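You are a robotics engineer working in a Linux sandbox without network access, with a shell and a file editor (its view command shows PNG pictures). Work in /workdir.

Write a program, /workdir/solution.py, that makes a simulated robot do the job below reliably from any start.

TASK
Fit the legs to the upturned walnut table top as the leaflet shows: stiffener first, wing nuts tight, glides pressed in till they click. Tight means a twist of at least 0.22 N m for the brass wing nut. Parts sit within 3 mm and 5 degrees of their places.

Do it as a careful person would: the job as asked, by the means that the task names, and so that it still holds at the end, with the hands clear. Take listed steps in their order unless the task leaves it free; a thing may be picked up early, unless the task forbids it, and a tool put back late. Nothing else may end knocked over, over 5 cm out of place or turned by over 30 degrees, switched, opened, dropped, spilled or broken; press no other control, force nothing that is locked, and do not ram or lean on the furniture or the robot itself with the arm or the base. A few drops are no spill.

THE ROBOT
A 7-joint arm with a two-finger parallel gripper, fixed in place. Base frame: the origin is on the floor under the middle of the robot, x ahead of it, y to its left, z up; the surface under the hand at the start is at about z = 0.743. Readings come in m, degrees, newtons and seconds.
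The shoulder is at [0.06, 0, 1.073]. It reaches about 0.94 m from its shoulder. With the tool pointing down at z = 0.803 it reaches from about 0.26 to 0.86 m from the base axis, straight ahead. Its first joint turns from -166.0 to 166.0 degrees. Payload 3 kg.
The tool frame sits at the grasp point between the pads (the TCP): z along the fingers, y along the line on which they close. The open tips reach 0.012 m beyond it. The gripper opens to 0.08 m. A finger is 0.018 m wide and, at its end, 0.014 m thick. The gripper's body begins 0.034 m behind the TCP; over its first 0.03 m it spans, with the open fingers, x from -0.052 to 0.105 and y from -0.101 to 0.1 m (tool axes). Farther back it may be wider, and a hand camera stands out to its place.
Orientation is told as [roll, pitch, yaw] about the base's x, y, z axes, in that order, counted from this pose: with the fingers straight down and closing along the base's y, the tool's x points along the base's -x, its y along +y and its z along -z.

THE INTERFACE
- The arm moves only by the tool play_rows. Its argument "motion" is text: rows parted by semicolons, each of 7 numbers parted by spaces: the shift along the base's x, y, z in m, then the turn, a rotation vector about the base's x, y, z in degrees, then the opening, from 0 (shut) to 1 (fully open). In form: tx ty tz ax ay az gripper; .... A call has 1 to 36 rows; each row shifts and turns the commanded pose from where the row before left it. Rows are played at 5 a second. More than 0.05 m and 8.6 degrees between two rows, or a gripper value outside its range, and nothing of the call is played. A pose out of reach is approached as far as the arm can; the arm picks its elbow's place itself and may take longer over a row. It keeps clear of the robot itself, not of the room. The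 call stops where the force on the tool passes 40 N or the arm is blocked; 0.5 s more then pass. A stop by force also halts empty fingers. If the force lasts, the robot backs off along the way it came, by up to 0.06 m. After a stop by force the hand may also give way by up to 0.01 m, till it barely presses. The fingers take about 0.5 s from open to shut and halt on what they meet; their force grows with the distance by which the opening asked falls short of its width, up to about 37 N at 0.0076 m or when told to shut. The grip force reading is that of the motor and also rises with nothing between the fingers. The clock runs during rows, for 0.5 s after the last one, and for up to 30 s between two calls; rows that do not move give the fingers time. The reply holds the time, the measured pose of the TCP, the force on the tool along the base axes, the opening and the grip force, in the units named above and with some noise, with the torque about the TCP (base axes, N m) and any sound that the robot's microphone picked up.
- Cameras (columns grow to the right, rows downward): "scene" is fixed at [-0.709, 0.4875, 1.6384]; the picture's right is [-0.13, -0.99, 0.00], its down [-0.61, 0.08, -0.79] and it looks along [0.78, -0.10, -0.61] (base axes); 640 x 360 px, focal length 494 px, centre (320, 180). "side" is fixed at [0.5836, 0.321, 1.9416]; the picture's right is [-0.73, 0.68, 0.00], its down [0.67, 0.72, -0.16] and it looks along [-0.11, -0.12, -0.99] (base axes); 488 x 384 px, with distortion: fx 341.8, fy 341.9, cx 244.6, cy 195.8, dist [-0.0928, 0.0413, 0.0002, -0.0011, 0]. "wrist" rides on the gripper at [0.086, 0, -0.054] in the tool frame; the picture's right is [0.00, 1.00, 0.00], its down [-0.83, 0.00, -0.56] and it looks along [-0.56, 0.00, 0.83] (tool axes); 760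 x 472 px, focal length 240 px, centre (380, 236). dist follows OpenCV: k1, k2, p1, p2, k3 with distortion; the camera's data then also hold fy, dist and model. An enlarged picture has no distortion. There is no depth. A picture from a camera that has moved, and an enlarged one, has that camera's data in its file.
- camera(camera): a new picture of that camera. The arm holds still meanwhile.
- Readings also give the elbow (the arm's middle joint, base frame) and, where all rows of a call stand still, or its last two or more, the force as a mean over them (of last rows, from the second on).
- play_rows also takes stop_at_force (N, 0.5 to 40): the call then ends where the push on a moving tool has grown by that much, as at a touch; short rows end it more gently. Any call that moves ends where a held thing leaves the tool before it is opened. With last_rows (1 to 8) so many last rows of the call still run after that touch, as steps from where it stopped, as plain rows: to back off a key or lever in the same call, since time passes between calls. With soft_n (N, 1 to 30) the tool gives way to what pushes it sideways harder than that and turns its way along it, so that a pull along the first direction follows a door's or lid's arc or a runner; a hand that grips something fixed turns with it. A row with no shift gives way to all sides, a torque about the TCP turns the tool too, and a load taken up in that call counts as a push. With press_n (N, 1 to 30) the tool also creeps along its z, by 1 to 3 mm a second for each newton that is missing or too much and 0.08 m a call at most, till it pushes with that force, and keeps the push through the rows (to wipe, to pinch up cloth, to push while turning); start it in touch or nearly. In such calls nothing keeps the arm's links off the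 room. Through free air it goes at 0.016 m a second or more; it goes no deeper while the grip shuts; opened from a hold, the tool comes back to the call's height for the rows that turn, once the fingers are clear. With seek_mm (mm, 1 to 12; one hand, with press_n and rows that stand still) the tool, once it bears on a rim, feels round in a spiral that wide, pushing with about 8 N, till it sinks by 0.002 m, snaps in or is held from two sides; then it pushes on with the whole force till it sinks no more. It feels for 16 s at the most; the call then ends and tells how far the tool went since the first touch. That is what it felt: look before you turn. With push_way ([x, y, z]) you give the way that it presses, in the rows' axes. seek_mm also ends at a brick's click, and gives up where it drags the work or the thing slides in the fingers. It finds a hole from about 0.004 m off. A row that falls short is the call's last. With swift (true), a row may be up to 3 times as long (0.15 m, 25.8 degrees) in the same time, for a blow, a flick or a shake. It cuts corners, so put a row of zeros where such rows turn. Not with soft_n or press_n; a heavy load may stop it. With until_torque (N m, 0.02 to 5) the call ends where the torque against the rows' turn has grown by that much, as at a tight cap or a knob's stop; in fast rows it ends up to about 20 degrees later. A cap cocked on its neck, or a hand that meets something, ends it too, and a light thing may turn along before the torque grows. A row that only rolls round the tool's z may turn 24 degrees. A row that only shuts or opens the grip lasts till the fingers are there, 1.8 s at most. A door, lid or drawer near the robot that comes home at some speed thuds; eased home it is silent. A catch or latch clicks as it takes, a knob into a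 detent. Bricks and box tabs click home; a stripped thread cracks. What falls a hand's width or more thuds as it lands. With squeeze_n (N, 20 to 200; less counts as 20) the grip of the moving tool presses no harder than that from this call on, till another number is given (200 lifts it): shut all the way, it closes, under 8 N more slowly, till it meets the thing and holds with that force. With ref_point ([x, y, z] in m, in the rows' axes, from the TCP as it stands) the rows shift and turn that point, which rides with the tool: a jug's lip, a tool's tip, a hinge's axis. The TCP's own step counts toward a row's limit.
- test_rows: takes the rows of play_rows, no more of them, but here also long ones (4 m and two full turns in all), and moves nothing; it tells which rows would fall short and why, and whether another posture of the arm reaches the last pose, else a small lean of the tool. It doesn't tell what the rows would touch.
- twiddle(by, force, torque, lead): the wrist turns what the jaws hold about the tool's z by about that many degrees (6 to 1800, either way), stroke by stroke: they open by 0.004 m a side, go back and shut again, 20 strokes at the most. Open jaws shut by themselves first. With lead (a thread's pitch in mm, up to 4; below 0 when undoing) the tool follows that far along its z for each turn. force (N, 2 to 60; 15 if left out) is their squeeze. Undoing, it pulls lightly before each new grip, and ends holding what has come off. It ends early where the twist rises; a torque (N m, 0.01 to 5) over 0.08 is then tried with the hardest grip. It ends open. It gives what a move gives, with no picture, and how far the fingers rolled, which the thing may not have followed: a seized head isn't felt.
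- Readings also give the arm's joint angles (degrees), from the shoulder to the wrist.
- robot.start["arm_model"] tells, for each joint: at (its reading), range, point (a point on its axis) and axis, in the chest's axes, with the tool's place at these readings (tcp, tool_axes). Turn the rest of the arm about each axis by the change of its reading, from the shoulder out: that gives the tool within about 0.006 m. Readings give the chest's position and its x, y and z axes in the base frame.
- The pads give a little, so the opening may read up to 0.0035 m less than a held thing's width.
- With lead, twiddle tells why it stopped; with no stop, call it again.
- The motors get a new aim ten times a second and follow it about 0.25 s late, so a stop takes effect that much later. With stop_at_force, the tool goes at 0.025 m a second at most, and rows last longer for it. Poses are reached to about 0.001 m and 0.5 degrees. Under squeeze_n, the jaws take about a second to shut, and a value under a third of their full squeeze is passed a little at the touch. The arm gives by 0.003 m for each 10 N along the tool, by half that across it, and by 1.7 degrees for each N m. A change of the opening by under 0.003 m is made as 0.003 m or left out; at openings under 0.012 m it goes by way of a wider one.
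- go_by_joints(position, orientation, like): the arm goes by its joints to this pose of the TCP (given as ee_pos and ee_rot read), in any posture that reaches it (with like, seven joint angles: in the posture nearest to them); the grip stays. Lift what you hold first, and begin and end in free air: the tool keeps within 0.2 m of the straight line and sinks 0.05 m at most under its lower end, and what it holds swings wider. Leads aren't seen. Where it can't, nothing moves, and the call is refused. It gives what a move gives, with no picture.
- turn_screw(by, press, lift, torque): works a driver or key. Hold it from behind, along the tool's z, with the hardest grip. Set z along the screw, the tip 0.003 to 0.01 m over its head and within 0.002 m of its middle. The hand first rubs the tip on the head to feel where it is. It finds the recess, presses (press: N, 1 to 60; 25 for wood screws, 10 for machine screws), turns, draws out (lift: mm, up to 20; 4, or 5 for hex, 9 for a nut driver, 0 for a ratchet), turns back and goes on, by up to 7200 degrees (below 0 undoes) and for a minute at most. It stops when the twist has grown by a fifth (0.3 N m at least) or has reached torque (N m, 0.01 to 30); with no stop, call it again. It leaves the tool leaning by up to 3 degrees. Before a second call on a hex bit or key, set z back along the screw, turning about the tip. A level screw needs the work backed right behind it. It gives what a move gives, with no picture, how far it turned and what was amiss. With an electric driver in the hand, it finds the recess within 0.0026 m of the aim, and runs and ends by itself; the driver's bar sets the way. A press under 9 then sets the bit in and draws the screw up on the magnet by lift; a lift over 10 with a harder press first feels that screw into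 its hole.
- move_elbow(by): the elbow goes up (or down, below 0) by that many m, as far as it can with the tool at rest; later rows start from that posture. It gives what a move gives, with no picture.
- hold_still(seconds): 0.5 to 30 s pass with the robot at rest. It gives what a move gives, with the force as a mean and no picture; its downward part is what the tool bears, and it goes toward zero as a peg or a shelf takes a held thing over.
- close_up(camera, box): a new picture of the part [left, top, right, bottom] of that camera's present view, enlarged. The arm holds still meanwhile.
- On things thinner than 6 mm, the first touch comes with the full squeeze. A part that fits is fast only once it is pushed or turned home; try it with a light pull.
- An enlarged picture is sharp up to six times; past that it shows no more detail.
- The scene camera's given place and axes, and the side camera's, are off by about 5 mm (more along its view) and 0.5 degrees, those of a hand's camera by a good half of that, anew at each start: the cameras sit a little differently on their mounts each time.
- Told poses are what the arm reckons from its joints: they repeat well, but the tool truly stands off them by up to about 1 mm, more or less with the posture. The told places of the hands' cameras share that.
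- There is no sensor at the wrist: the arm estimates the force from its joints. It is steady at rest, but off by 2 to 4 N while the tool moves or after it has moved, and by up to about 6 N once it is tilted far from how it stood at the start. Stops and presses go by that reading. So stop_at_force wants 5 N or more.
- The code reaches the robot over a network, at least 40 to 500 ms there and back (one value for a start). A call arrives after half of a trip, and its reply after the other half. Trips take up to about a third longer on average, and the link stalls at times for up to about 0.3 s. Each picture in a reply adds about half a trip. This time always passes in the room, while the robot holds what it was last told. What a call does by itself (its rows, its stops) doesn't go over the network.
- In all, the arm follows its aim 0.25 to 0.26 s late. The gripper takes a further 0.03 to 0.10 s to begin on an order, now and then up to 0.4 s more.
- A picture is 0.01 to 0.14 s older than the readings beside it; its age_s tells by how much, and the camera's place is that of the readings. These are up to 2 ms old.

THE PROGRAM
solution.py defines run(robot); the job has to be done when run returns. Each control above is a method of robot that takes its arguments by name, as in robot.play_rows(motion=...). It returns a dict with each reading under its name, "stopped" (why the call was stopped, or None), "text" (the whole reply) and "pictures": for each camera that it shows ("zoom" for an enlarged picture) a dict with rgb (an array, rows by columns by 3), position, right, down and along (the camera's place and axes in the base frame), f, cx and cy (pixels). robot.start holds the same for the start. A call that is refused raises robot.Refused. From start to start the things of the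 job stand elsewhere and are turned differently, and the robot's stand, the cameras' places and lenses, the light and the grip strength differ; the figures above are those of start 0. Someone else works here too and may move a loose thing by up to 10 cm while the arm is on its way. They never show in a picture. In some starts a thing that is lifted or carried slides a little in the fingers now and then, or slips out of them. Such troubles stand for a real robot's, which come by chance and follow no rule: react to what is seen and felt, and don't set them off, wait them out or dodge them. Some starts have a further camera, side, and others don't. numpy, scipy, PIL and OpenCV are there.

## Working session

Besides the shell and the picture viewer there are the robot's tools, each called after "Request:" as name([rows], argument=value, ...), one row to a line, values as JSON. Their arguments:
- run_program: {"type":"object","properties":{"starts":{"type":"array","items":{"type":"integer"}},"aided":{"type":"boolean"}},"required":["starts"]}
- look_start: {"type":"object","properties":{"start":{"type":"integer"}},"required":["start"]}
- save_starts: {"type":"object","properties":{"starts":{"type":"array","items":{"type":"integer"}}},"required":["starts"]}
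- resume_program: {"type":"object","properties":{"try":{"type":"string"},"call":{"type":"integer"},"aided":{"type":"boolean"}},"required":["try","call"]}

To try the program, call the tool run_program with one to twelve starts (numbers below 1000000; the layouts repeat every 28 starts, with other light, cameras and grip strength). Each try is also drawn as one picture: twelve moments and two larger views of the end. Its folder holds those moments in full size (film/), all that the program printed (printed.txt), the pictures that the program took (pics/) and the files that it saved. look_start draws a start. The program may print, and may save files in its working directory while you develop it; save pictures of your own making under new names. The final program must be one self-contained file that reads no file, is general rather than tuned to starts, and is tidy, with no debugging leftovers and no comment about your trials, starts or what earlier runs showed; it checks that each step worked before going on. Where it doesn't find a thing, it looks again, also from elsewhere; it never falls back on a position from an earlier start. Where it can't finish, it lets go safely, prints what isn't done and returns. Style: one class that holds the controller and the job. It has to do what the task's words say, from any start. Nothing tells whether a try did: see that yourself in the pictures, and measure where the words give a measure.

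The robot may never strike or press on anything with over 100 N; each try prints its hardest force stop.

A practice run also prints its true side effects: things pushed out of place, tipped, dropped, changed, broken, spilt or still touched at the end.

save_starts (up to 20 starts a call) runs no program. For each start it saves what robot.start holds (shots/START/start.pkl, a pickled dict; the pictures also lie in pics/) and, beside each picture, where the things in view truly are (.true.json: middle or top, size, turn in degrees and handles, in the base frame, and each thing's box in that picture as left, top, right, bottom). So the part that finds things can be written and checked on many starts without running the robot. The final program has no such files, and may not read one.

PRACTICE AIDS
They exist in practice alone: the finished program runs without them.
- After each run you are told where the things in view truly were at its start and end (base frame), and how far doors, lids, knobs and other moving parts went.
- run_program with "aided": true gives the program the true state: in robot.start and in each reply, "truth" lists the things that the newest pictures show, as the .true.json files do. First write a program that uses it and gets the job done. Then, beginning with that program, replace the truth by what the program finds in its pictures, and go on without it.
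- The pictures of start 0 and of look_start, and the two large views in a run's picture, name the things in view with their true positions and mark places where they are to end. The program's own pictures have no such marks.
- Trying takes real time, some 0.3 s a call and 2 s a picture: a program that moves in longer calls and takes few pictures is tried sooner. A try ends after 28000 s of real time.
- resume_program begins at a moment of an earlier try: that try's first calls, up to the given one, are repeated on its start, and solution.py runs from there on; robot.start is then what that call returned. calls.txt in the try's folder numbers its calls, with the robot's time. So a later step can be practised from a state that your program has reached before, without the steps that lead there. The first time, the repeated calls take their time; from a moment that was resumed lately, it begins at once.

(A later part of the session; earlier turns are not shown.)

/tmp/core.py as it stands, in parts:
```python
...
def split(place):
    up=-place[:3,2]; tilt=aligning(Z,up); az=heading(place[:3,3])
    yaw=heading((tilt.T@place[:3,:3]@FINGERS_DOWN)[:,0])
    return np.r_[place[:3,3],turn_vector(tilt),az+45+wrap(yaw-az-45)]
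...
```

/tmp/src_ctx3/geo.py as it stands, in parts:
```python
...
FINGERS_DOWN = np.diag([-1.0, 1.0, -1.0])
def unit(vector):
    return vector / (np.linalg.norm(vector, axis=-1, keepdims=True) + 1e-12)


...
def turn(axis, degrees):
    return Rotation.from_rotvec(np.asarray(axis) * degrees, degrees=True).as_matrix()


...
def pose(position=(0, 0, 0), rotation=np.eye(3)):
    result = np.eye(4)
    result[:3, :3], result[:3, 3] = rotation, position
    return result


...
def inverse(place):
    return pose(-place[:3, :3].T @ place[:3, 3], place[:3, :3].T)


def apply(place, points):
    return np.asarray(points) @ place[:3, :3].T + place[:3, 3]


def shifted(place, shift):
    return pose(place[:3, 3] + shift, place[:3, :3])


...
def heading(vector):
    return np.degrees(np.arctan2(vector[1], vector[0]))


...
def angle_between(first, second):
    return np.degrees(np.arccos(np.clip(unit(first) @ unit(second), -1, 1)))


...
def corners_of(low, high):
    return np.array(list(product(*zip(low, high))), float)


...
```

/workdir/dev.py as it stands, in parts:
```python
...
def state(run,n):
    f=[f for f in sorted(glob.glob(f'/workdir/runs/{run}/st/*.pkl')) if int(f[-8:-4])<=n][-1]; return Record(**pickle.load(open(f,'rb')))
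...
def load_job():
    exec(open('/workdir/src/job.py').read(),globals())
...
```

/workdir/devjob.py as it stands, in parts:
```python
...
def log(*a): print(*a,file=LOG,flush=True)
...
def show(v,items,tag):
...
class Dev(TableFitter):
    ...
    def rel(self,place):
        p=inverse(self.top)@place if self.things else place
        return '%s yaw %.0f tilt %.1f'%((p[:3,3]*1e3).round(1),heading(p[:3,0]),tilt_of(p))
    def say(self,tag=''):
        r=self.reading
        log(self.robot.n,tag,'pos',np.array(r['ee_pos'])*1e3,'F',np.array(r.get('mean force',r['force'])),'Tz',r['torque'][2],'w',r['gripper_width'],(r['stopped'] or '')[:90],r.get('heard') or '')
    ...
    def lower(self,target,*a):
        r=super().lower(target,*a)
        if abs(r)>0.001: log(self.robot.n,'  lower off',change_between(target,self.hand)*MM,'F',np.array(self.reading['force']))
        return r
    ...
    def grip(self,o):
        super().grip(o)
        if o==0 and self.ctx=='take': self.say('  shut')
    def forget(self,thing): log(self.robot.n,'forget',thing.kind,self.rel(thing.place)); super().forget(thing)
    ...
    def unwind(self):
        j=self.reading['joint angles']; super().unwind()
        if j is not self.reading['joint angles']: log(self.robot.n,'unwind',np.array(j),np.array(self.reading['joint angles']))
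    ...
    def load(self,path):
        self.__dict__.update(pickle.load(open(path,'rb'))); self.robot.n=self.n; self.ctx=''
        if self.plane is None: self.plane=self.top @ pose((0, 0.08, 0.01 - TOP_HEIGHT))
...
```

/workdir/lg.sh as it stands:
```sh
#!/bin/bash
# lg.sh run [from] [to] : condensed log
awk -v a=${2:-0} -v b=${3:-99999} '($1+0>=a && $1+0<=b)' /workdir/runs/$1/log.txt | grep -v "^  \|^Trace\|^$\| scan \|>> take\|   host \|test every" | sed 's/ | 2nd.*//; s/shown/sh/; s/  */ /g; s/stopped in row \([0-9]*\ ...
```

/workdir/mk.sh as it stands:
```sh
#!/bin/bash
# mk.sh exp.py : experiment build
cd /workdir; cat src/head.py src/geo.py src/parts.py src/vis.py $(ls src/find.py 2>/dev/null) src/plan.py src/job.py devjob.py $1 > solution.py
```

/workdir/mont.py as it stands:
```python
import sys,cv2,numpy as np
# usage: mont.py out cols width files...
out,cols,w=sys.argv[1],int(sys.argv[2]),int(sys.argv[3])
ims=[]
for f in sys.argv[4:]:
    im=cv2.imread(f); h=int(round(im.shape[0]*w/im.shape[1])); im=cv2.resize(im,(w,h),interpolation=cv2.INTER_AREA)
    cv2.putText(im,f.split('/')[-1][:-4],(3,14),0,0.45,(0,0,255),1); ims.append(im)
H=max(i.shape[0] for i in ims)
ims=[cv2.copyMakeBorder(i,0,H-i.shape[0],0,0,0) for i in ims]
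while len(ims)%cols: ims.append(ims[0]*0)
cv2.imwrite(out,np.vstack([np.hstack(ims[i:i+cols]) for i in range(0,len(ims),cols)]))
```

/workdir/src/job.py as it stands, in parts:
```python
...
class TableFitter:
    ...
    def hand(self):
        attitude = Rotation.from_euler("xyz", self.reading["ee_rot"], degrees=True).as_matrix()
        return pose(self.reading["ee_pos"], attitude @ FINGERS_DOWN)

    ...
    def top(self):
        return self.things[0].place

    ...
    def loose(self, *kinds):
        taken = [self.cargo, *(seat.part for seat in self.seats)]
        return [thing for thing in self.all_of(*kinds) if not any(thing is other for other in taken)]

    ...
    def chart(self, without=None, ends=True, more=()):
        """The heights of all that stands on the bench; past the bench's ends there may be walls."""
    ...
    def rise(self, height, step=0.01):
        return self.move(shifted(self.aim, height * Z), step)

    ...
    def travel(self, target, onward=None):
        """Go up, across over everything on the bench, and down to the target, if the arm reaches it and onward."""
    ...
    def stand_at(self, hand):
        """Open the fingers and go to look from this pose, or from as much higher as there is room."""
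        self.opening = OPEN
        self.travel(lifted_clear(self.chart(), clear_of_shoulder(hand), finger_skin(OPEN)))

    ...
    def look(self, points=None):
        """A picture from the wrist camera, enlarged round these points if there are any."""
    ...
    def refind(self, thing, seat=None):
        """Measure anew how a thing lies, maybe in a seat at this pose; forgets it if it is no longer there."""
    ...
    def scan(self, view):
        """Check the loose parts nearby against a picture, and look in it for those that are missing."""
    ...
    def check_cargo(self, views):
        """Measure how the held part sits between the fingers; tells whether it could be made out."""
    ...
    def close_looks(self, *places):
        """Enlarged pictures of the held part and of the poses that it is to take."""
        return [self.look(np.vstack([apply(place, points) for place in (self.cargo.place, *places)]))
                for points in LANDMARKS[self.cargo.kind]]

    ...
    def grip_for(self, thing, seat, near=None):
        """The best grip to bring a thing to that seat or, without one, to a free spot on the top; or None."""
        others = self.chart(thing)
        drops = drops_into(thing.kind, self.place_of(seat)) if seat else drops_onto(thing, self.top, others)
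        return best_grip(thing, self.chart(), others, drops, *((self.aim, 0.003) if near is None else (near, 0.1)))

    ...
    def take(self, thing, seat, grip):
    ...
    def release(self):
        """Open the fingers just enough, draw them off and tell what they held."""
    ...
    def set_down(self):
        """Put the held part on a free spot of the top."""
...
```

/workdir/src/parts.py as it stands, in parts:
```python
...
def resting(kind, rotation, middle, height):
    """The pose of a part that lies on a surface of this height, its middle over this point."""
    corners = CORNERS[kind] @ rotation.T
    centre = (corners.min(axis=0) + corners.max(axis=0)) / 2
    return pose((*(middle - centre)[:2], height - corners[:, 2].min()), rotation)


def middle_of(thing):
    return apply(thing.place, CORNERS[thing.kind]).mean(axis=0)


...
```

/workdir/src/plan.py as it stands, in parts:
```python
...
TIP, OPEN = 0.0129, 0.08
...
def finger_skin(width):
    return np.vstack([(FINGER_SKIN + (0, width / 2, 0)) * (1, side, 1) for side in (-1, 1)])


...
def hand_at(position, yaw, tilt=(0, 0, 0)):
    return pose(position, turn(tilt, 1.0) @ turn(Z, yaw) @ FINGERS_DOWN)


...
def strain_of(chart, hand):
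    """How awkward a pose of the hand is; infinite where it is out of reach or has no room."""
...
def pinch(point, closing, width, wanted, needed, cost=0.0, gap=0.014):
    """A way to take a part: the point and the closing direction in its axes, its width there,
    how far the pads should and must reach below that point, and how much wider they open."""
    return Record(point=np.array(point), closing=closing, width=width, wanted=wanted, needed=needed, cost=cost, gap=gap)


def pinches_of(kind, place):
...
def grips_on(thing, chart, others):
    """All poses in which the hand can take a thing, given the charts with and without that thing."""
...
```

Request:
run_program(starts=[0,5])

```text
start 0: the program ran to its end; ended at 1246 s after 675 calls; force stops 0; side effects: none; picture: runs/035_start0/film.png
truly, at the start (base frame, m): steel stiffener middle [0.922, 0.018, 0.747], turned -153.0 degrees; steel leg frame middle [0.222, 0.44, 0.8], turned -45.0 degrees; steel leg frame middle [0.651, 0.084, 0.8], turned -48.0 degrees; wide washer middle [0.1, 0.477, 0.767], turned -46.0 degrees; wide washer middle [0.143, 0.519, 0.767], turned -46.0 degrees; wide washer middle [0.186, 0.561, 0.767], turned -46.0 degrees; wide washer middle [0.228, 0.603, 0.767], turned -46.0 degrees; brass wing nut middle [0.688, 0.02, 0.75], turned 21.0 degrees; white glide middle [0.339, 0.652, 0.75], turned -149.0 degrees; brass wing nut middle [0.799, 0.119, 0.75], turned -50.0 degrees; white glide middle [0.056, 0.399, 0.75], turned 61.0 degrees; brass wing nut middle [0.661, -0.154, 0.75], turned 149.0 degrees; white glide middle [-0.012, 0.537, 0.75], turned 122.0 degrees; brass wing nut middle [0.75, 0.04, 0.75], turned -175.0 degrees; white glide middle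 [0.194, 0.702, 0.753], turned -1.0 degrees; walnut table top middle [0.438, 0.269, 0.766], turned -45.0 degrees
truly, at the end (base frame, m): steel stiffener middle [0.438, 0.268, 0.764], turned -45.0 degrees; steel leg frame middle [0.335, 0.37, 0.831], turned -45.0 degrees; steel leg frame middle [0.541, 0.167, 0.831], turned -45.0 degrees; wide washer middle [0.512, 0.137, 0.776], turned -15.0 degrees; wide washer middle [0.308, 0.342, 0.776], turned -16.0 degrees; wide washer middle [0.364, 0.399, 0.776], turned -1.0 degrees; wide washer middle [0.569, 0.194, 0.776], turned -60.0 degrees; brass wing nut middle [0.307, 0.343, 0.787], turned 34.0 degrees; white glide middle [0.425, 0.459, 0.892], turned -164.0 degrees; brass wing nut middle [0.364, 0.399, 0.787], turned -106.0 degrees; white glide middle [0.246, 0.281, 0.892], turned 33.0 degrees; brass wing nut middle [0.569, 0.194, 0.787], turned -33.0 degrees; white glide middle [0.63, 0.256, 0.892], turned 107.0 degrees; brass wing nut middle [0.512, 0.138, 0.787], turned -141.0 degrees; white glide middle [0.451, 0.078, 0.892], turned 112.0 degrees; walnut table top middle [0.438, 0.268, 0.766], turned -45.0 degrees
Setback: there is no room to let go of the part as it is held
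Setback: the part has slipped out of the fingers
The legs are fitted.
calls 675 setbacks 2 959s

start 5: the program ran to its end; ended at 980 s after 536 calls; force stops 0; side effects: none; picture: runs/035_start5/film.png
truly, at the start (base frame, m): steel stiffener middle [0.585, -0.062, 0.747], turned -48.0 degrees; steel leg frame middle [0.332, 0.562, 0.8], turned -48.0 degrees; steel leg frame middle [0.684, 0.103, 0.8], turned -44.0 degrees; wide washer middle [0.16, 0.511, 0.767], turned -44.0 degrees; wide washer middle [0.201, 0.555, 0.767], turned -44.0 degrees; wide washer middle [0.243, 0.598, 0.767], turned -44.0 degrees; wide washer middle [0.284, 0.642, 0.767], turned -44.0 degrees; brass wing nut middle [0.725, 0.036, 0.75], turned -129.0 degrees; white glide middle [0.184, 0.414, 0.75], turned 150.0 degrees; brass wing nut middle [0.885, 0.105, 0.75], turned 118.0 degrees; white glide middle [0.111, 0.658, 0.75], turned 148.0 degrees; brass wing nut middle [0.749, -0.121, 0.75], turned 72.0 degrees; white glide middle [0.065, 0.495, 0.75], turned -138.0 degrees; brass wing nut middle [0.814, 0.064, 0.75], turned -176.0 degrees; white glide middle [0.283, 0.753, 0.75], turned 38.0 degrees; walnut table top middle [0.474, 0.304, 0.766], turned -45.0 degrees
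truly, at the end (base frame, m): steel stiffener middle [0.474, 0.304, 0.764], turned 135.0 degrees; steel leg frame middle [0.37, 0.406, 0.831], turned -45.0 degrees; steel leg frame middle [0.575, 0.201, 0.831], turned -45.0 degrees; wide washer middle [0.548, 0.173, 0.776], turned -171.0 degrees; wide washer middle [0.343, 0.378, 0.776], turned 2.0 degrees; wide washer middle [0.4, 0.435, 0.776], turned -29.0 degrees; wide washer middle [0.605, 0.23, 0.776], turned -59.0 degrees; brass wing nut middle [0.343, 0.378, 0.787], turned -122.0 degrees; white glide middle [0.184, 0.414, 0.75], turned 150.0 degrees; brass wing nut middle [0.821, 0.09, 0.748], turned 155.0 degrees; white glide middle [0.111, 0.658, 0.75], turned 148.0 degrees; brass wing nut middle [0.548, 0.173, 0.787], turned 48.0 degrees; white glide middle [0.065, 0.495, 0.75], turned -138.0 degrees; brass wing nut middle [0.4, 0.435, 0.787], turned -140.0 degrees; white glide middle [0.283, 0.753, 0.75], turned 38.0 degrees; walnut table top middle [0.474, 0.304, 0.766], turned -45.0 degrees
Setback: the held part can't be made out
Setback: the part has slipped out of the fingers
Setback: the part has slipped out of the fingers
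Setback: the part has slipped out of the fingers
Setback: the part has slipped out of the fingers
Setback: the hand can't get at the nut
", line 1774, in recover
    if self.setbacks>self.limit: raise SystemError('too many setbacks')
                                 ^^^^^^^^^^^^^^^^^^^^^^^^^^^^^^^^^^^^^^
SystemError: too many setbacks

calls 536 setbacks 6 779s
```

```bash
cd /workdir && ./lg.sh 035_start0 240 | grep -v "rf .* OK\|cc .* OK\|shut pos\|unwind\|misfit\|>> \|STOP" | head -60; echo; ./lg.sh 035_start0 | grep -B12 -A14 "no room" | head -60
```

```text
243 MOVE washer [-387. -92.2 -5. ] yaw 45 tilt 0.0 seat lean 10 cost 3.4 w 0.024 [0. 0. 0.] 0.8s
267 MOVE washer [-384.7 87.7 -4.8] yaw 45 tilt 0.2 seat lean 10 cost 3.4 w 0.024 [0. 0. 0.] 0.7s
292 MOVE nut [354.6 0.9 -31.2] yaw 66 tilt 0.3 seat lean 0 cost 0.7 w 0.016 [0. 0. 0.01] 0.3s
345 stroke lean -12 lag 24 room 51 T [-0.06 -0.22 0.03 0.11 0.35 0.4 0.31 0.42 0.31 0.49 0.33 0.34 0.48 0.62] w 0.0144
348 MOVE nut [362.7 150.1 -31. ] yaw 176 tilt 0.5 seat lean 0 cost 1.1 w 0.016 [0. 0. 0.01] 0.3s
365 forget nut [360.4 149.2 84.5] yaw 175 tilt 0.3
365 LOST pos [798.6 119. 869. ] F [-1.7 -0.6 0. ] Tz -0.01 w 0.0 stopped in row 4: the held thing left the tool; the commanded pos
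365 SETBACK in line_up the part has slipped out of the fingers
372 check_top top OK [ 0.1 -0.1 0. ] yaw -0 tilt 0.0 sup 0.95 sh 0.95 ovl 0.70
372 MOVE nut [359.6 149.4 -31. ] yaw -166 tilt 0.3 seat lean 10 cost 2.6 w 0.016 [0. 0. 0.01] 0.2s
416 stroke lean 0 lag 24 room 66 T [-0.04 -0.16 0.1 0.27 0.36 0.38 0.49] w 0.0144
419 MOVE nut [383.5 59.4 -30.8] yaw 50 tilt 0.6 seat lean 0 cost 0.7 w 0.016 [0. 0. 0.01] 0.3s
465 stroke lean -12 lag 25 room 51 T [0.05 0.12 0.21 0.37 0.32 0.34 0.49 0.5 ] w 0.0142
468 MOVE nut [ 458.5 -141.8 -30.8] yaw -166 tilt 0.2 seat lean 0 cost 1.3 w 0.016 [0. 0. 0.01] 0.4s
485 TOP shifted [-1.11 -0.48 0. 0. 0. 0. ]
487 lower off [-0.32 -0.06 1.07 0.19 0.2 0.19] F [-1.3 1.1 0. ]
514 stroke lean -32 lag 63 room 51 T [0.14 0.46 0.57] w 0.0326
517 MOVE glide [-341.1 202.3 -31.5] yaw 45 tilt 0.3 seat lean 0 cost 0.1 w 0.026 [0. 0. 0.02] 0.4s
548 MOVE glide [-363.2 -178. -30.8] yaw 45 tilt 0.3 seat lean 0 cost 0.8 w 0.026 [0. 0. 0.02] 0.6s
571 lower off [ 0.17 0.17 7.49 -0.23 -0.09 -0.09] F [-1.4 -0.3 -0.9]
584 MOVE glide [-507.8 -128.4 -31.1] yaw 45 tilt 0.2 seat lean 0 cost 0.1 w 0.026 [0. 0. 0.02] 0.4s
605 lower off [ 0.27 0.79 6.51 0.04 -0.17 -0.15] F [-3.5 0.7 2.7]
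618 MOVE glide [-473. 127.6 -18.1] yaw -136 tilt 89.5 STAGE lean 10 cost 7.9 w 0.026 [0. 0. 0.02] 0.9s
635 cc glide NO slip [ 0.13 0.05 -1.36 -0.11 1.45 -0. ] sup 0.59 sh 1.00 ovl 0.14
643 MOVE glide [-54. 99. 2.4] yaw -117 tilt 47.1 seat lean 0 cost 4.1 w 0.026 [0. 0. 0.02] 0.1s

7 STOP pos [394.3 222. 783.2] F [-0.5 -0.8 1.2] Tz -0.01 w 0.0199 stopped in row 17: the force on the tool changed by as much as w
7 lower off [-0.8 -0.4 17.4 -0.06 0.08 0.1 ] F [-0.5 -0.8 1.2]
calib [ 0.71 0.23 1.94 -0.19 0.06 0.36] True [438.26 268.56 770.3 ]
27 find_leaflet leaflet OK [114. 192.2 -30.6] yaw 1 tilt 0.0 sup 0.86 sh 0.51 ovl 0.86
27 >> survey t=27
47 find_holder holder OK [-414.2 -2. -31.3] yaw -1 tilt 0.0 sup 0.86 sh 0.87 ovl 0.75
55 MOVE stiffener [521.3 165.3 -30.9] yaw 72 tilt 0.0 seat lean 20 cost 5.4 w 0.014 [-0.04 0. 0.01] 0.3s
62 rf stiffener OK [518.8 164.2 -31. ] yaw 72 tilt 0.0 sup 0.82 sh 1.00 ovl 0.59
69 shut pos [884.6 -0.7 760.2] F [-0.91 0.77 0.45] Tz -0.24 w 0.0139 
70 >> insert stiffener t=83
74 cc stiffener OK slip [ 6.6 0.04 5.55 -0.23 10.43 0.24] sup 0.93 sh 0.80 ovl 0.24
78 cc stiffener OK slip [ 1.84 -0.14 1.21 0.17 2.65 0.01] sup 1.00 sh 0.80 ovl 0.15
78 SETBACK in line_up there is no room to let go of the part as it is held
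78 >> recover t=94
78 >> set_down t=94
82 cc stiffener OK slip [-0. 0.01 0. 0. -0. 0.03] sup 1.06 sh 0.80 ovl 0.14
85 lower off [-0.13 0.11 1.03 0.11 0.17 -0.01] F [-1.6 0.7 -4.6]
91 rf stiffener OK [ -2.7 104.9 0.2] yaw -180 tilt 0.0 sup 0.87 sh 1.00 ovl 0.73
97 check_top top OK [ 0.3 -0.3 0. ] yaw -0 tilt 0.0 sup 0.97 sh 1.00 ovl 0.84
97 >> survey t=111
97 MOVE stiffener [ -2.7 104.9 0.2] yaw -180 tilt 0.0 seat lean 0 cost 1.0 w 0.014 [0. 0. 0.01] 0.5s
103 rf stiffener OK [ -2.7 104.9 0.1] yaw -180 tilt 0.0 sup 0.86 sh 1.00 ovl 0.72
110 shut pos [510.4 344.8 789.4] F [-1.91 -0.19 0.05] Tz -0.01 w 0.0139 
111 >> insert stiffener t=123
115 cc stiffener OK slip [ 0. 0.04 0. -0. 0. 0.09] sup 0.98 sh 0.53 ovl 0.97
119 cc stiffener OK slip [ 0. 0.02 -0. 0. -0. -0. ] sup 1.01 sh 0.53 ovl 0.94
119 misfit 0.9 up 8.8
```

```bash
cd /workdir && ./lg.sh 035_start5 | grep -v "unwind\|misfit\|>> \|STOP" | awk '/SETBACK/{c++} {print}' | sed -n '1,400p' | grep -n "SETBACK\|MOVE\|LOST\|stroke\| NO " | cut -d: -f2-
```

```text
58 MOVE stiffener [ 336.5 -180. -31. ] yaw 177 tilt 0.1 seat lean 10 cost 2.3 w 0.014 [0. 0. 0.01] 0.4s
77 cc stiffener NO slip [ 0. 0.26 0. -0. 0. -0.16] sup 0.95 sh 0.20 ovl 0.93
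77 SETBACK in line_up the held part can't be made out
81 cc stiffener NO slip [ 0. 0.22 0. -0. 0. -0.25] sup 0.85 sh 0.17 ovl 0.94
97 MOVE stiffener [ -0. 105.9 0.1] yaw 0 tilt 0.1 seat lean 0 cost 1.0 w 0.014 [0. 0. 0.01] 0.6s
120 cc stiffener NO slip [-0. -0.01 0. 0. 0. 0.04] sup 1.03 sh 0.21 ovl 0.97
126 MOVE frame [-283.1 81.7 -30.9] yaw 177 tilt 0.1 seat lean 10 cost 2.8 w 0.022 [ 0. -0.12 0.1 ] 3.0s
160 MOVE frame [290.5 6.5 -31.2] yaw 1 tilt 0.1 seat lean 10 cost 2.7 w 0.022 [0. 0.12 0.1 ] 2.9s
189 MOVE washer [-369.7 -15.4 -5.1] yaw 45 tilt 0.1 seat lean 10 cost 3.6 w 0.024 [0. 0. 0.] 0.6s
216 MOVE washer [-372.3 44.2 -4.9] yaw 45 tilt 0.2 seat lean 10 cost 3.4 w 0.024 [0. 0. 0.] 0.7s
242 MOVE washer [-369.5 -75.9 -4.6] yaw 45 tilt 0.2 seat lean 10 cost 3.5 w 0.024 [0. 0. 0.] 0.7s
258 LOST pos [314.5 377.7 869.7] F [-0.8 1.6 -0.1] Tz -0.11 w 0.0 stopped in row 12: the held thing left the tool; the commanded p
258 SETBACK in line_up the part has slipped out of the fingers
265 MOVE washer [-250.2 -63.7 -30.7] yaw 45 tilt 0.4 seat lean 0 cost 10.9 w 0.024 [0. 0. 0.] 0.4s
289 MOVE washer [-373.4 103.9 -4.8] yaw 45 tilt 0.3 seat lean 10 cost 3.3 w 0.024 [0. 0. 0.] 0.6s
315 MOVE nut [367.2 -11.3 -31.2] yaw 97 tilt 0.4 seat lean 0 cost 0.7 w 0.016 [0. 0. 0.01] 0.3s
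365 stroke lean 0 lag 24 room 60 T [-0.07 -0.04 0.03 0.08 0.23 0.25 0.3 0.37 0.4 0.42 0.38 0.45 0.53] w 0.0151
368 MOVE nut [410.1 70.9 -31.2] yaw 48 tilt 0.7 seat lean 0 cost 1.2 w 0.016 [0. 0. 0.01] 0.3s
384 LOST pos [529.3 318.2 871.2] F [ 0. 0.1 -0.2] Tz -0.04 w 0.0 stopped in row 18: the held thing left the tool; the commanded po
384 SETBACK in line_up the part has slipped out of the fingers
391 MOVE nut [70.8 50.7 0.4] yaw 77 tilt 0.5 seat lean 0 cost 0.7 w 0.016 [0. 0. 0.01] 0.3s
440 stroke lean -12 lag 24 room 51 T [-0.04 -0.05 0.16 0.26 0.29 0.3 0.37 0.36 0.45 0.48] w 0.0149
443 MOVE nut [431.1 150.8 -31.5] yaw 163 tilt 0.6 seat lean 20 cost 4.5 w 0.039 [0. 0. 0.01] 0.3s
457 LOST pos [884.9 103.5 781.7] F [-1.4 -1. -1.4] Tz -0.09 w 0.0 stopped in row 5: the held thing left the tool; the commanded po
457 SETBACK in take the part has slipped out of the fingers
464 MOVE nut [436.8 148.2 -31.3] yaw 163 tilt 0.4 seat lean 20 cost 4.6 w 0.039 [0. 0. 0.01] 0.3s
480 LOST pos [819.2 112.2 833. ] F [-0.2 0.2 -1.2] Tz -0.12 w 0.0 stopped in row 8: the held thing left the tool; the commanded po
480 SETBACK in line_up the part has slipped out of the fingers
487 MOVE nut [ 496.5 -105.1 -31.3] yaw 118 tilt 0.3 seat lean 0 cost 0.7 w 0.016 [0. 0. 0.01] 0.3s
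533 stroke lean 32 lag 26 room 78 T [0.09 0.14 0.33 0.38 0.34 0.34 0.44 0.46] w 0.0147
536 SETBACK the hand can't get at the nut
```

```bash
cd /workdir && ./lg.sh 035_start5 440 540 | grep -v "STOP\|misfit"; grep " scan " runs/035_start5/log.txt | tail -8 | cut -c1-170; ls runs/035_start5/dbg | awk -F_ '$1>440 && $1<490' | tr '\n' ' '
```

```text
440 stroke lean -12 lag 24 room 51 T [-0.04 -0.05 0.16 0.26 0.29 0.3 0.37 0.36 0.45 0.48] w 0.0149
443 rf nut OK [-144. 40.5 6.4] yaw 85 tilt 0.2 sup 0.93 sh 0.64 ovl 0.93
443 MOVE nut [431.1 150.8 -31.5] yaw 163 tilt 0.6 seat lean 20 cost 4.5 w 0.039 [0. 0. 0.01] 0.3s
449 rf nut OK [431.4 151.3 -31. ] yaw 163 tilt 0.1 sup 0.97 sh 1.00 ovl 0.97
456 shut pos [884.9 103.6 761.7] F [-0.88 -1.04 -0.88] Tz 0.0 w 0.0376 
457 forget nut [431.6 151.2 -11. ] yaw 163 tilt 0.1
457 LOST pos [884.9 103.5 781.7] F [-1.4 -1. -1.4] Tz -0.09 w 0.0 stopped in row 5: the held thing left the tool; the commanded po
457 SETBACK in take the part has slipped out of the fingers
457 >> recover t=619
464 check_top top OK [-0.5 -0.6 0. ] yaw 0 tilt 0.0 sup 0.98 sh 0.95 ovl 0.70
464 >> survey t=629
464 MOVE nut [436.8 148.2 -31.3] yaw 163 tilt 0.4 seat lean 20 cost 4.6 w 0.039 [0. 0. 0.01] 0.3s
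470 rf nut OK [436.6 148.7 -31. ] yaw 164 tilt 0.1 sup 0.96 sh 1.00 ovl 0.96
477 shut pos [886.2 97.5 762.1] F [-0.62 0.53 0.26] Tz -0.02 w 0.0375 
478 >> insert nut t=641
480 forget nut [380.3 109.2 40. ] yaw -170 tilt 7.6
480 LOST pos [819.2 112.2 833. ] F [-0.2 0.2 -1.2] Tz -0.12 w 0.0 stopped in row 8: the held thing left the tool; the commanded po
480 SETBACK in line_up the part has slipped out of the fingers
480 >> recover t=643
487 check_top top OK [-0.4 -1.3 0. ] yaw -0 tilt 0.0 sup 0.91 sh 0.95 ovl 0.70
487 >> survey t=652
487 MOVE nut [ 496.5 -105.1 -31.3] yaw 118 tilt 0.3 seat lean 0 cost 0.7 w 0.016 [0. 0. 0.01] 0.3s
493 rf nut OK [ 495.2 -105.1 -30.9] yaw 117 tilt 0.2 sup 0.89 sh 1.00 ovl 0.95
500 shut pos [ 749.2 -121.9 753.9] F [-0.8 0.61 0.22] Tz -0.01 w 0.015 
501 >> insert nut t=666
504 cc nut OK slip [-0.19 0.32 -0.8 -0.1 -0.16 -1.05] sup 0.86 sh 1.00 ovl 0.92
507 cc nut OK slip [ 0.06 0.01 0.21 0.23 -0.2 -0.44] sup 0.82 sh 0.68 ovl 0.91
511 rf nut OK [144.2 -39. 12.6] yaw 136 tilt 0.4 sup 0.94 sh 0.63 ovl 0.91
511 >> tighten nut t=684
520 rf nut OK [143.3 -38.3 4.5] yaw 120 tilt 0.9 sup 0.93 sh 0.25 ovl 0.80
533 stroke lean 32 lag 26 room 78 T [0.09 0.14 0.33 0.38 0.34 0.34 0.44 0.46] w 0.0147
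536 rf nut OK [144.7 -38.9 4.7] yaw 93 tilt 0.7 sup 0.91 sh 0.25 ovl 0.83
536 SETBACK the hand can't get at the nut
52    scan glide NO [-282.2   16.3  -18. ] yaw 92 tilt 90.1 sup 0.37 shown 0.20 ovl 0.01 | 2nd glide 0.36 0.01 tilt 90
53    scan glide NO [275.  395.7 -29.3] yaw 10 tilt 47.9 sup 0.28 shown 0.83 ovl 0.57 | 2nd glide 0.24 0.46 tilt 90
57    scan glide OK [-506.5   -7.1  -31. ] yaw 45 tilt 0.2 sup 0.80 shown 1.00 ovl 0.88 | 2nd washer 0.58 0.86 tilt 1
58    scan washer OK [-369.7  -15.4   -5.1] yaw 45 tilt 0.1 sup 0.89 shown 1.00 ovl 0.84 | 2nd washer 0.64 0.83 tilt 0
262    scan washer OK [-250.2  -63.7  -30.7] yaw 45 tilt 0.4 sup 0.94 shown 1.00 ovl 0.83 | 2nd washer 0.38 0.66 tilt 0
388    scan nut OK [70.8 50.7  0.4] yaw 77 tilt 0.5 sup 0.90 shown 1.00 ovl 0.92 | 2nd nut 0.42 0.75 tilt 179
461    scan nut OK [436.8 148.2 -31.3] yaw 163 tilt 0.4 sup 0.95 shown 1.00 ovl 0.97 | 2nd nut 0.45 0.82 tilt 121
484    scan nut OK [393.3 104.6 -23.2] yaw 20 tilt 90.2 sup 0.91 shown 1.00 ovl 0.97 | 2nd nut 0.36 0.67 tilt 121
0443_refind_nut_ok.jpg 0449_refind_nut_ok.jpg 0461_scan_nut_ok.jpg 0464_check_top_top_ok.jpg 0470_refind_nut_ok.jpg 0484_scan_nut_ok.jpg 0487_check_top_top_ok.jpg 
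```

```bash
cd /workdir && cat > /tmp/t1.py <<'EOF'
exec(open('/workdir/dev.py').read())
load_job(); c=TableFitter.__new__(TableFitter); c.__dict__.update(vars(state('035_start5',536)))
t=c.loose('nut')[0]; print(t.place, [ (x.kind,(inverse(c.top)@x.place)[:3,3].round(3)) for x in c.things if x.kind in('leaflet','holder')])
G=grips_on(t,c.chart(),c.chart(t)); print(len(G))
for g in G: print(g.cost,angle_between(g.hand[:3,2],-Z),g.reach)
for way in pinches_of('nut',t.place): print((t.place[:3,:3]@way.closing).round(2), apply(t.place,way.point)[2]-c.bench)
EOF
python3 /tmp/t1.py; python3 mont.py /tmp/a.png 3 500 runs/035_start5/dbg/0449* runs/035_start5/dbg/0470* runs/035_start5/dbg/0484*
```

```text
[[ 0.856 -0.29  -0.429  0.826]
 [-0.408  0.133 -0.903  0.098]
 [ 0.319  0.948 -0.004  0.747]
 [ 0.     0.     0.     1.   ]] [('leaflet', array([ 0.066,  0.242, -0.031])), ('holder', array([-0.4  ,  0.013, -0.031]))]
0
[ 0.86 -0.41  0.32] 0.008009075365009277
[-0.01  0.    1.  ] 0.008050436745234424
[-0.15  0.07  0.99] 0.008050436745234424
[-0.29  0.13  0.95] 0.008050436745234424
[-0.42  0.2   0.89] 0.008050436745234424
[-0.54  0.25  0.8 ] 0.008050436745234424
```

View /tmp/a.png

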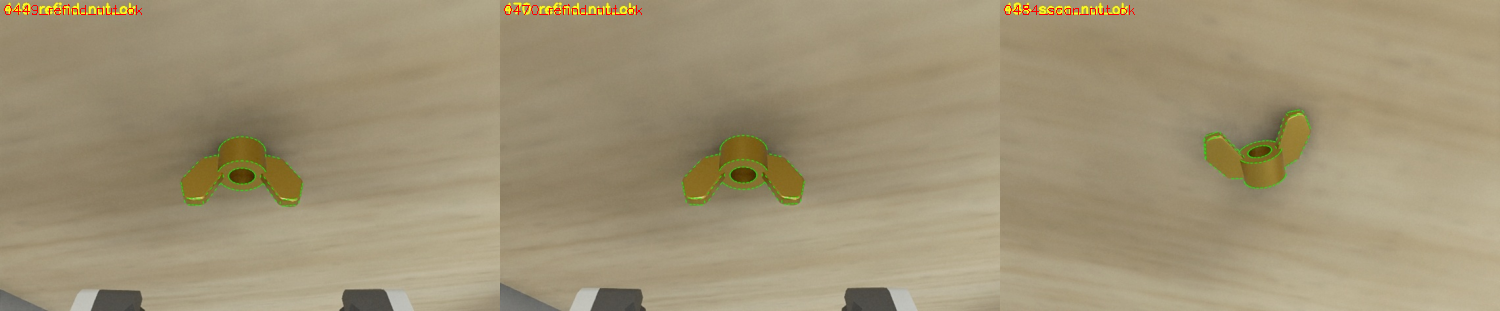

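```bash
cd /workdir && cat > /tmp/e5.py <<'EOF'
def run(robot):
    c=Dev(robot); c.load('/workdir/runs/026_start3/st/c0295.pkl')
    c.unwind()
    global pinches_of
    full=pinches_of
    pinches_of=lambda kind,place: full(kind,place)[:1]
    for nut in c.loose('nut')[:3]:
        try:
            g=c.grip_for(nut,None); log('lean',angle_between(g.hand[:3,2],-Z),g.reach)
            c.take(nut,None,g); c.say('lifted')
            c.check_cargo(c.close_looks())
            for k in range(3):
                c.travel(hand_at(apply(c.top,(0,0.05*(-1)**k,0.16)),45+50*(-1)**k)); c.check_cargo(c.close_looks()); c.say('carried')
            c.set_down()
        except Setback as e:
            log('SB',e); c.cargo=None; c.rise(0.05); c.grip(OPEN)
EOF
./mk.sh /tmp/e5.py
```

```text
(no output)
```

Request:
resume_program(try="026_start3", call=295)

```text
start 3: the program ran to its end; ended at 613 s after 94 calls; force stops 0; side effects: none; picture: runs/036_start3/film.png
truly, at the start (base frame, m): steel stiffener middle [0.636, 0.063, 0.747], turned 47.0 degrees; steel leg frame middle [0.204, 0.487, 0.8], turned -46.0 degrees; steel leg frame middle [0.592, 0.127, 0.8], turned -43.0 degrees; wide washer middle [0.088, 0.477, 0.767], turned -45.0 degrees; wide washer middle [0.131, 0.52, 0.767], turned -45.0 degrees; wide washer middle [0.173, 0.562, 0.767], turned -45.0 degrees; wide washer middle [0.216, 0.604, 0.767], turned -45.0 degrees; brass wing nut middle [0.733, 0.081, 0.75], turned -71.0 degrees; white glide middle [0.386, 0.643, 0.75], turned -109.0 degrees; brass wing nut middle [0.579, -0.072, 0.75], turned 100.0 degrees; white glide middle [0.179, 0.262, 0.75], turned -158.0 degrees; brass wing nut middle [0.779, 0.022, 0.75], turned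 157.0 degrees; white glide middle [0.101, 0.695, 0.75], turned 118.0 degrees; brass wing nut middle [0.806, 0.273, 0.75], turned -134.0 degrees; white glide middle [0.359, 0.728, 0.75], turned 171.0 degrees; fittings holder middle [0.132, 0.561, 0.753], turned -45.0 degrees
truly, at the end (base frame, m): steel stiffener middle [0.403, 0.304, 0.764], turned 135.0 degrees; steel leg frame middle [0.299, 0.406, 0.831], turned -45.0 degrees; steel leg frame middle [0.505, 0.2, 0.831], turned -45.0 degrees; wide washer middle [0.272, 0.378, 0.776], turned -15.0 degrees; wide washer middle [0.329, 0.434, 0.776], turned -15.0 degrees; brass wing nut middle [0.33, 0.23, 0.781], turned 45.0 degrees; white glide middle [0.386, 0.643, 0.75], turned -109.0 degrees; brass wing nut middle [0.442, 0.328, 0.781], turned -178.0 degrees; white glide middle [0.478, 0.378, 0.781], turned -113.0 degrees; brass wing nut middle [0.432, 0.425, 0.781], turned -135.0 degrees; white glide middle [0.101, 0.695, 0.75], turned 118.0 degrees; brass wing nut middle [0.806, 0.273, 0.75], turned -134.0 degrees; white glide middle [0.359, 0.728, 0.75], turned 171.0 degrees; walnut table top middle [0.403, 0.304, 0.766], turned -45.0 degrees; leaflet middle [0.669, 0.515, 0.873], turned -36.0 degrees; fittings holder middle [0.132, 0.561, 0.753], turned -45.0 degrees
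```

```bash
cd /workdir && ./lg.sh 036_start3 | head -70
```

```text
298 unwind [ -9.8 19.9 32.4 137.1 -10.2 19.2 -29.7] [ 40.8 -27.9 -0.2 151.6 0.5 56.1 -4.4]
lean 0.0585798919268244 0.007
304 rf nut OK [ 390.6 -140.7 -30.8] yaw 145 tilt 0.3 sup 0.92 sh 1.00 ovl 0.98
311 shut pos [579.5 -71.8 761. ] F [-2.67 0.67 2.65] Tz 0.04 w 0.0374 
312 lifted pos [579.8 -71.4 780.7] F [-1. 0.8 -1.1] Tz -0.08 w 0.0374 
313 cc nut OK slip [ 0.15 0.16 -0.74 -0.78 -0.16 -0.22] sup 0.83 sh 1.00 ovl 0.98
315 forget nut [ -0.7 49.3 139.5] yaw -130 tilt 0.7
315 LOST pos [437.4 339.5 930.3] F [-1.7 0. 0.1] Tz 0.01 w 0.0 stopped in row 22: the held thing left the tool; the commanded pose
SB the part has slipped out of the fingers
lean 0.07429117419470718 0.007
325 rf nut OK [390.8 76.3 -30.8] yaw 154 tilt 0.1 sup 0.91 sh 1.00 ovl 0.97
332 shut pos [733.6 81.4 759.8] F [-0.4 1.15 1.6 ] Tz 0.18 w 0.0374 
333 lifted pos [733.3 81.2 779.9] F [-2.2 -1. -1. ] Tz -0.09 w 0.0374 
334 cc nut OK slip [ 0.56 -0.2 -0.67 0.9 0.33 -0.4 ] sup 0.86 sh 1.00 ovl 0.98
337 cc nut OK slip [-0.04 -0.02 0.05 0.14 -0.06 -0.14] sup 0.82 sh 1.00 ovl 0.97
337 carried pos [438.3 339.2 930.2] F [-0.54 -0.82 0.26] Tz -0.08 w 0.0374 
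340 cc nut OK slip [ 0.14 0.01 -0.12 -0.04 0.09 0.48] sup 0.84 sh 1.00 ovl 0.97
340 carried pos [367.8 269.2 929.6] F [-0.47 1.8 0.77] Tz -0.12 w 0.0374 
343 cc nut OK slip [-0.03 -0.02 0.05 0.14 -0. -0.14] sup 0.81 sh 1.00 ovl 0.97
343 carried pos [438.8 339.2 930.8] F [-2.01 -1.03 0.14] Tz -0.17 w 0.0374 
343 >> set_down t=53
346 cc nut OK slip [-0.49 -0.01 0.35 -0.06 -0.45 0.01] sup 0.85 sh 1.00 ovl 0.98
349 STOP pos [329.1 230.7 791. ] F [-2.1 0.2 1.7] Tz 0.01 w 0.0374 stopped in row 10: the force on the tool changed by as much as 
353 rf nut OK [ 0.3 -104.5 0.7] yaw -90 tilt 0.4 sup 0.97 sh 1.00 ovl 0.96
lean 0.14085236238467536 0.007
361 rf nut OK [465. 67. -30.7] yaw -158 tilt 0.2 sup 0.93 sh 1.00 ovl 0.97
368 shut pos [778.9 22.4 760.4] F [-1.17 -0.51 2.11] Tz 0.07 w 0.0374 
369 lifted pos [779. 22.5 780.1] F [-0.7 -0.2 -1.2] Tz -0.23 w 0.0374 
370 cc nut OK slip [ 0.38 0.11 -0.59 -0.6 0.13 -0.02] sup 0.87 sh 1.00 ovl 0.98
373 cc nut OK slip [ 0.01 -0.01 0.02 -0. 0.07 -0.08] sup 0.84 sh 1.00 ovl 0.97
373 carried pos [437.9 338.9 930. ] F [0.86 0.02 0.56] Tz -0.17 w 0.0374 
376 cc nut OK slip [ 0.35 0.01 -0.27 -0.02 0.18 0.43] sup 0.85 sh 1.00 ovl 0.97
376 carried pos [367.6 269.3 930.5] F [ 0.12 1.14 -0.04] Tz -0.12 w 0.0374 
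379 cc nut OK slip [-0.22 -0.02 0.2 0.07 -0.05 -0.36] sup 0.82 sh 1.00 ovl 0.97
379 carried pos [438.2 339.6 929.8] F [-1.53 -0.72 0.55] Tz -0.31 w 0.0374 
379 >> set_down t=98
382 cc nut OK slip [ 0.11 0.01 -0.13 0.03 -0.13 0.43] sup 0.85 sh 1.00 ovl 0.98
389 rf nut OK [-65.6 105.5 0.7] yaw -90 tilt 0.4 sup 0.98 sh 1.00 ovl 0.96
```

```bash
cd /workdir && python3 - <<'EOF'
import glob,re
for f in sorted(glob.glob('runs/0[23]*/log.txt')):
    car=0; ev=[]
    for l in open(f):
        if ' shut pos' in l: car+=1
        m=re.search(r'^(\d+)\s+check_cargo (\w+) OK slip \[([^\]]*)\]',l)
        if m:
            v=[float(x) for x in m.group(3).split()]
            if abs(v[2])>1.8 or abs(v[0])>2.5 or max(map(abs,v[3:]))>4: ev.append('%s:%s%s'%(m.group(1),m.group(2),[round(x) for x in v]))
        if 'LOST' in l: ev.append(l.split()[0]+':LOST')
    if car: print(f.split('/')[1],car,' '.join(ev)[:330])
EOF
```

```text
023_start2 6 277:washer[2, 0, -3, 1, 3, 0] 299:LOST 418:washer[-1, 0, -1, 0, -16, 0]
025_start2 6 222:LOST
025_start3 6 
026_start3 14 
026_start6 6 75:stiffener[0, 0, -2, 0, 1, 0]
031_start3 9 
033_start3 1 
034_start0 12 191:washer[0, 0, -1, 1, 5, 0] 697:LOST 724:LOST 754:LOST
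034_start1 11 
035_start0 18 74:stiffener[7, 0, 6, 0, 10, 0] 260:washer[-2, 0, 2, -1, 0, 0] 365:LOST
035_start5 15 146:frame[1, -10, 10, 5, 0, 0] 179:frame[1, -10, 9, 5, 0, 0] 258:LOST 384:LOST 457:LOST 480:LOST
036_start3 3 315:LOST
```

```bash
cd /workdir && cat > /tmp/e6.py <<'EOF'
def lay(c,nut):
    """lay an upright nut on its side in the middle of the top"""
    G=[g for g in grips_on(nut,c.chart(),c.chart(nut)) if g.pinch.width<0.02 and 15<angle_between(g.hand[:3,2],-Z)<25]
    g=G[0]; c.approach=lambda *a:g
    c.take(nut,None,g); del c.approach
    best=None
    for yaw in range(0,360,20):
      for t in (-72,72):
        p=c.top@resting('nut',turn(Z,yaw)@turn(Y,t),np.array([0,0.0,0]),0.0); h=p@inverse(c.held)
        s=strain_of(c.chart(),h)
        if np.isfinite(s) and (best is None or s<best[0]): best=(s,h)
    h=best[1]; c.travel(shifted(h,0.03*Z)); c.lower(shifted(h,0.001*Z)); c.release()
    c.stand_at(hand_at(apply(c.top,(0,-0.03,0.1)),45)); c.forget(nut); c.scan(c.look())
    return c.things[-1]
def run(robot):
    c=Dev(robot); c.load('/workdir/runs/026_start3/st/c0295.pkl')
    c.unwind()
    for nut,roll,lean in zip(c.loose('nut'),(0,8,0),(0,0,-15)):
      try:
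        c.stand_at(hand_at(middle_of(nut)+0.08*Z,heading(middle_of(nut)))); c.refind(nut)
        nut=lay(c,nut); c.refind(nut); log('LYING',c.rel(nut.place),nut.place[2,:3])
        x=nut.place[:3,0]; x=x*np.sign(x[2]); hx=unit(x*(1,1,0)); R=turn(np.cross(hx,Z),roll)
        point=apply(nut.place,(0,0,0.013))
        H=[]
        for side in (-90,90):
            rot=R@turn(Z,heading(hx)+side)@turn(Y,lean)@FINGERS_DOWN
            low=(finger_skin(0.04)@rot[2]).min(); p=point-rot@(0,0,0.006+0.003*bool(lean)); p[2]=c.top[2,3]-low+0.0005
            H.append(pose(p,rot))
        h=min(H,key=lambda h:strain_of(c.chart(nut),h)); c.opening=0.052
        c.travel(shifted(h,0.03*Z)); c.lower(shifted(h,-0.002*Z),0.001); c.say('down')
        pts=point+corners_of((-0.025,)*3,(0.025,)*3)
        show(c.look(pts),[('nut',nut.place)],'a')
        c.grip(0.042); c.grip(0.0); c.say('shut'); show(c.look(pts),[('nut',nut.place)],'b')
        c.rise(0.02,0.005); c.say('up'); show(c.look(pts+0.02*Z),[],'c')
        c.travel(shifted(h,0.1*Z+0.05*X)); c.say('moved'); show(c.look(pts+0.1*Z+0.05*X),[],'d')
        c.travel(shifted(h,apply(c.top,(0.06*(1-len(c.loose('nut'))%2*2),-0.1+roll*0.025-lean*0.013,0))-c.top[:3,3]+0.01*Z)); c.grip(0.06); c.rise(0.06)
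        c.forget(nut); c.scan(c.look())
      except Setback as e:
        log('SB',e); c.cargo=None; c.rise(0.05); c.grip(OPEN)
EOF
./mk.sh /tmp/e6.py
```

```text
(no output)
```

Request:
resume_program(try="026_start3", call=295)

```text
start 3: the program crashed; ended at 478 s after 14 calls; force stops 0; side effects: tb nut1 is still touched; picture: runs/037_start3/film.png
truly, at the start (base frame, m): steel stiffener middle [0.636, 0.063, 0.747], turned 47.0 degrees; steel leg frame middle [0.204, 0.487, 0.8], turned -46.0 degrees; steel leg frame middle [0.592, 0.127, 0.8], turned -43.0 degrees; wide washer middle [0.088, 0.477, 0.767], turned -45.0 degrees; wide washer middle [0.131, 0.52, 0.767], turned -45.0 degrees; wide washer middle [0.173, 0.562, 0.767], turned -45.0 degrees; wide washer middle [0.216, 0.604, 0.767], turned -45.0 degrees; brass wing nut middle [0.733, 0.081, 0.75], turned -71.0 degrees; white glide middle [0.386, 0.643, 0.75], turned -109.0 degrees; brass wing nut middle [0.579, -0.072, 0.75], turned 100.0 degrees; white glide middle [0.179, 0.262, 0.75], turned -158.0 degrees; brass wing nut middle [0.779, 0.022, 0.75], turned 157.0 degrees; white glide middle [0.101, 0.695, 0.75], turned 118.0 degrees; brass wing nut middle [0.806, 0.273, 0.75], turned -134.0 degrees; white glide middle [0.359, 0.728, 0.75], turned 171.0 degrees; fittings holder middle [0.132, 0.561, 0.753], turned -45.0 degrees
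truly, at the end (base frame, m): steel stiffener middle [0.403, 0.304, 0.764], turned 135.0 degrees; steel leg frame middle [0.299, 0.406, 0.831], turned -45.0 degrees; steel leg frame middle [0.505, 0.2, 0.831], turned -45.0 degrees; wide washer middle [0.272, 0.378, 0.776], turned -15.0 degrees; wide washer middle [0.329, 0.434, 0.776], turned -15.0 degrees; brass wing nut middle [0.733, 0.081, 0.75], turned -71.0 degrees; white glide middle [0.386, 0.643, 0.75], turned -109.0 degrees; brass wing nut middle [0.58, -0.072, 0.771], turned 100.0 degrees; white glide middle [0.478, 0.378, 0.781], turned -113.0 degrees; brass wing nut middle [0.779, 0.022, 0.75], turned 157.0 degrees; white glide middle [0.101, 0.695, 0.75], turned 118.0 degrees; brass wing nut middle [0.806, 0.273, 0.75], turned -134.0 degrees; white glide middle [0.359, 0.728, 0.75], turned 171.0 degrees; walnut table top middle [0.403, 0.304, 0.766], turned -45.0 degrees
Traceback (most recent call last):
  File "solution.py", line 1810, in run
    nut=lay(c,nut); c.refind(nut); log('LYING',c.rel(nut.place),nut.place[2,:3])
  File "solution.py", line 1801, in lay
    h=best[1]; c.travel(shifted(h,0.03*Z)); c.lower(shifted(h,0.001*Z)); c.release()
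      ~~~~^^^
TypeError: 'NoneType' object is not subscriptable
```

```bash
cd /workdir && grep -v "test every" runs/037_start3/log.txt | cut -c1-170 | head -70; ls runs/037_start3/dbg | grep "_[abcd].jpg"
```

```text
298 unwind [ -9.8  19.9  32.4 137.1 -10.2  19.2 -29.7] [ 40.9 -27.7  -0.1 151.5   0.1  56.2  -4.5]
301    refind nut OK [ 391.1 -141.1  -31. ] yaw 145 tilt 0.2 sup 0.85 shown 1.00 ovl 0.97 | 2nd nut 0.30 0.84 tilt 121
301 >> take nut t=7
308   shut pos [580.3 -70.7 755.1] F [-0.81  0.71  1.9 ] Tz 0.21 w 0.015  
```

```bash
cd /workdir && python3 - <<'EOF'
s=open('/tmp/e6.py').read()
s=s.replace("for t in (-72,72):","for t,up in product((-60,60),(0,0.005,0.01,0.015)):").replace("np.array([0,0.0,0]),0.0)","np.array([0,0.0,0]),up)").replace("s=strain_of(c.chart(),h)","s=strain_of(ch,h)+300*up").replace("    best=None\n","    best=None; ch=c.chart()\n")
open('/tmp/e6.py','w').write(s)
EOF
./mk.sh /tmp/e6.py
```

```text
(no output)
```

Request:
resume_program(try="026_start3", call=295)

```text
start 3: the program ran to its end; ended at 682 s after 125 calls; force stops 0; side effects: none; picture: runs/038_start3/film.png
truly, at the start (base frame, m): steel stiffener middle [0.636, 0.063, 0.747], turned 47.0 degrees; steel leg frame middle [0.204, 0.487, 0.8], turned -46.0 degrees; steel leg frame middle [0.592, 0.127, 0.8], turned -43.0 degrees; wide washer middle [0.088, 0.477, 0.767], turned -45.0 degrees; wide washer middle [0.131, 0.52, 0.767], turned -45.0 degrees; wide washer middle [0.173, 0.562, 0.767], turned -45.0 degrees; wide washer middle [0.216, 0.604, 0.767], turned -45.0 degrees; brass wing nut middle [0.733, 0.081, 0.75], turned -71.0 degrees; white glide middle [0.386, 0.643, 0.75], turned -109.0 degrees; brass wing nut middle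 [0.579, -0.072, 0.75], turned 100.0 degrees; white glide middle [0.179, 0.262, 0.75], turned -158.0 degrees; brass wing nut middle [0.779, 0.022, 0.75], turned 157.0 degrees; white glide middle [0.101, 0.695, 0.75], turned 118.0 degrees; brass wing nut middle [0.806, 0.273, 0.75], turned -134.0 degrees; white glide middle [0.359, 0.728, 0.75], turned 171.0 degrees; fittings holder middle [0.132, 0.561, 0.753], turned -45.0 degrees
truly, at the end (base frame, m): steel stiffener middle [0.403, 0.304, 0.764], turned 135.0 degrees; steel leg frame middle [0.299, 0.406, 0.831], turned -45.0 degrees; steel leg frame middle [0.505, 0.2, 0.831], turned -45.0 degrees; wide washer middle [0.272, 0.378, 0.776], turned -15.0 degrees; wide washer middle [0.329, 0.434, 0.776], turned -15.0 degrees; brass wing nut middle [0.54, 0.457, 0.75], turned -80.0 degrees; white glide middle [0.386, 0.643, 0.75], turned -109.0 degrees; brass wing nut middle [0.371, 0.208, 0.781], turned 97.0 degrees; white glide middle [0.478, 0.378, 0.781], turned -113.0 degrees; brass wing nut middle [0.406, 0.292, 0.781], turned -84.0 degrees; white glide middle [0.101, 0.695, 0.75], turned 118.0 degrees; brass wing nut middle [0.806, 0.273, 0.75], turned -134.0 degrees; white glide middle [0.359, 0.728, 0.75], turned 171.0 degrees; leaflet middle [0.669, 0.515, 0.873], turned -36.0 degrees; walnut table top middle [0.403, 0.304, 0.766], turned -45.0 degrees; fittings holder middle [0.132, 0.561, 0.753], turned -45.0 degrees
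```

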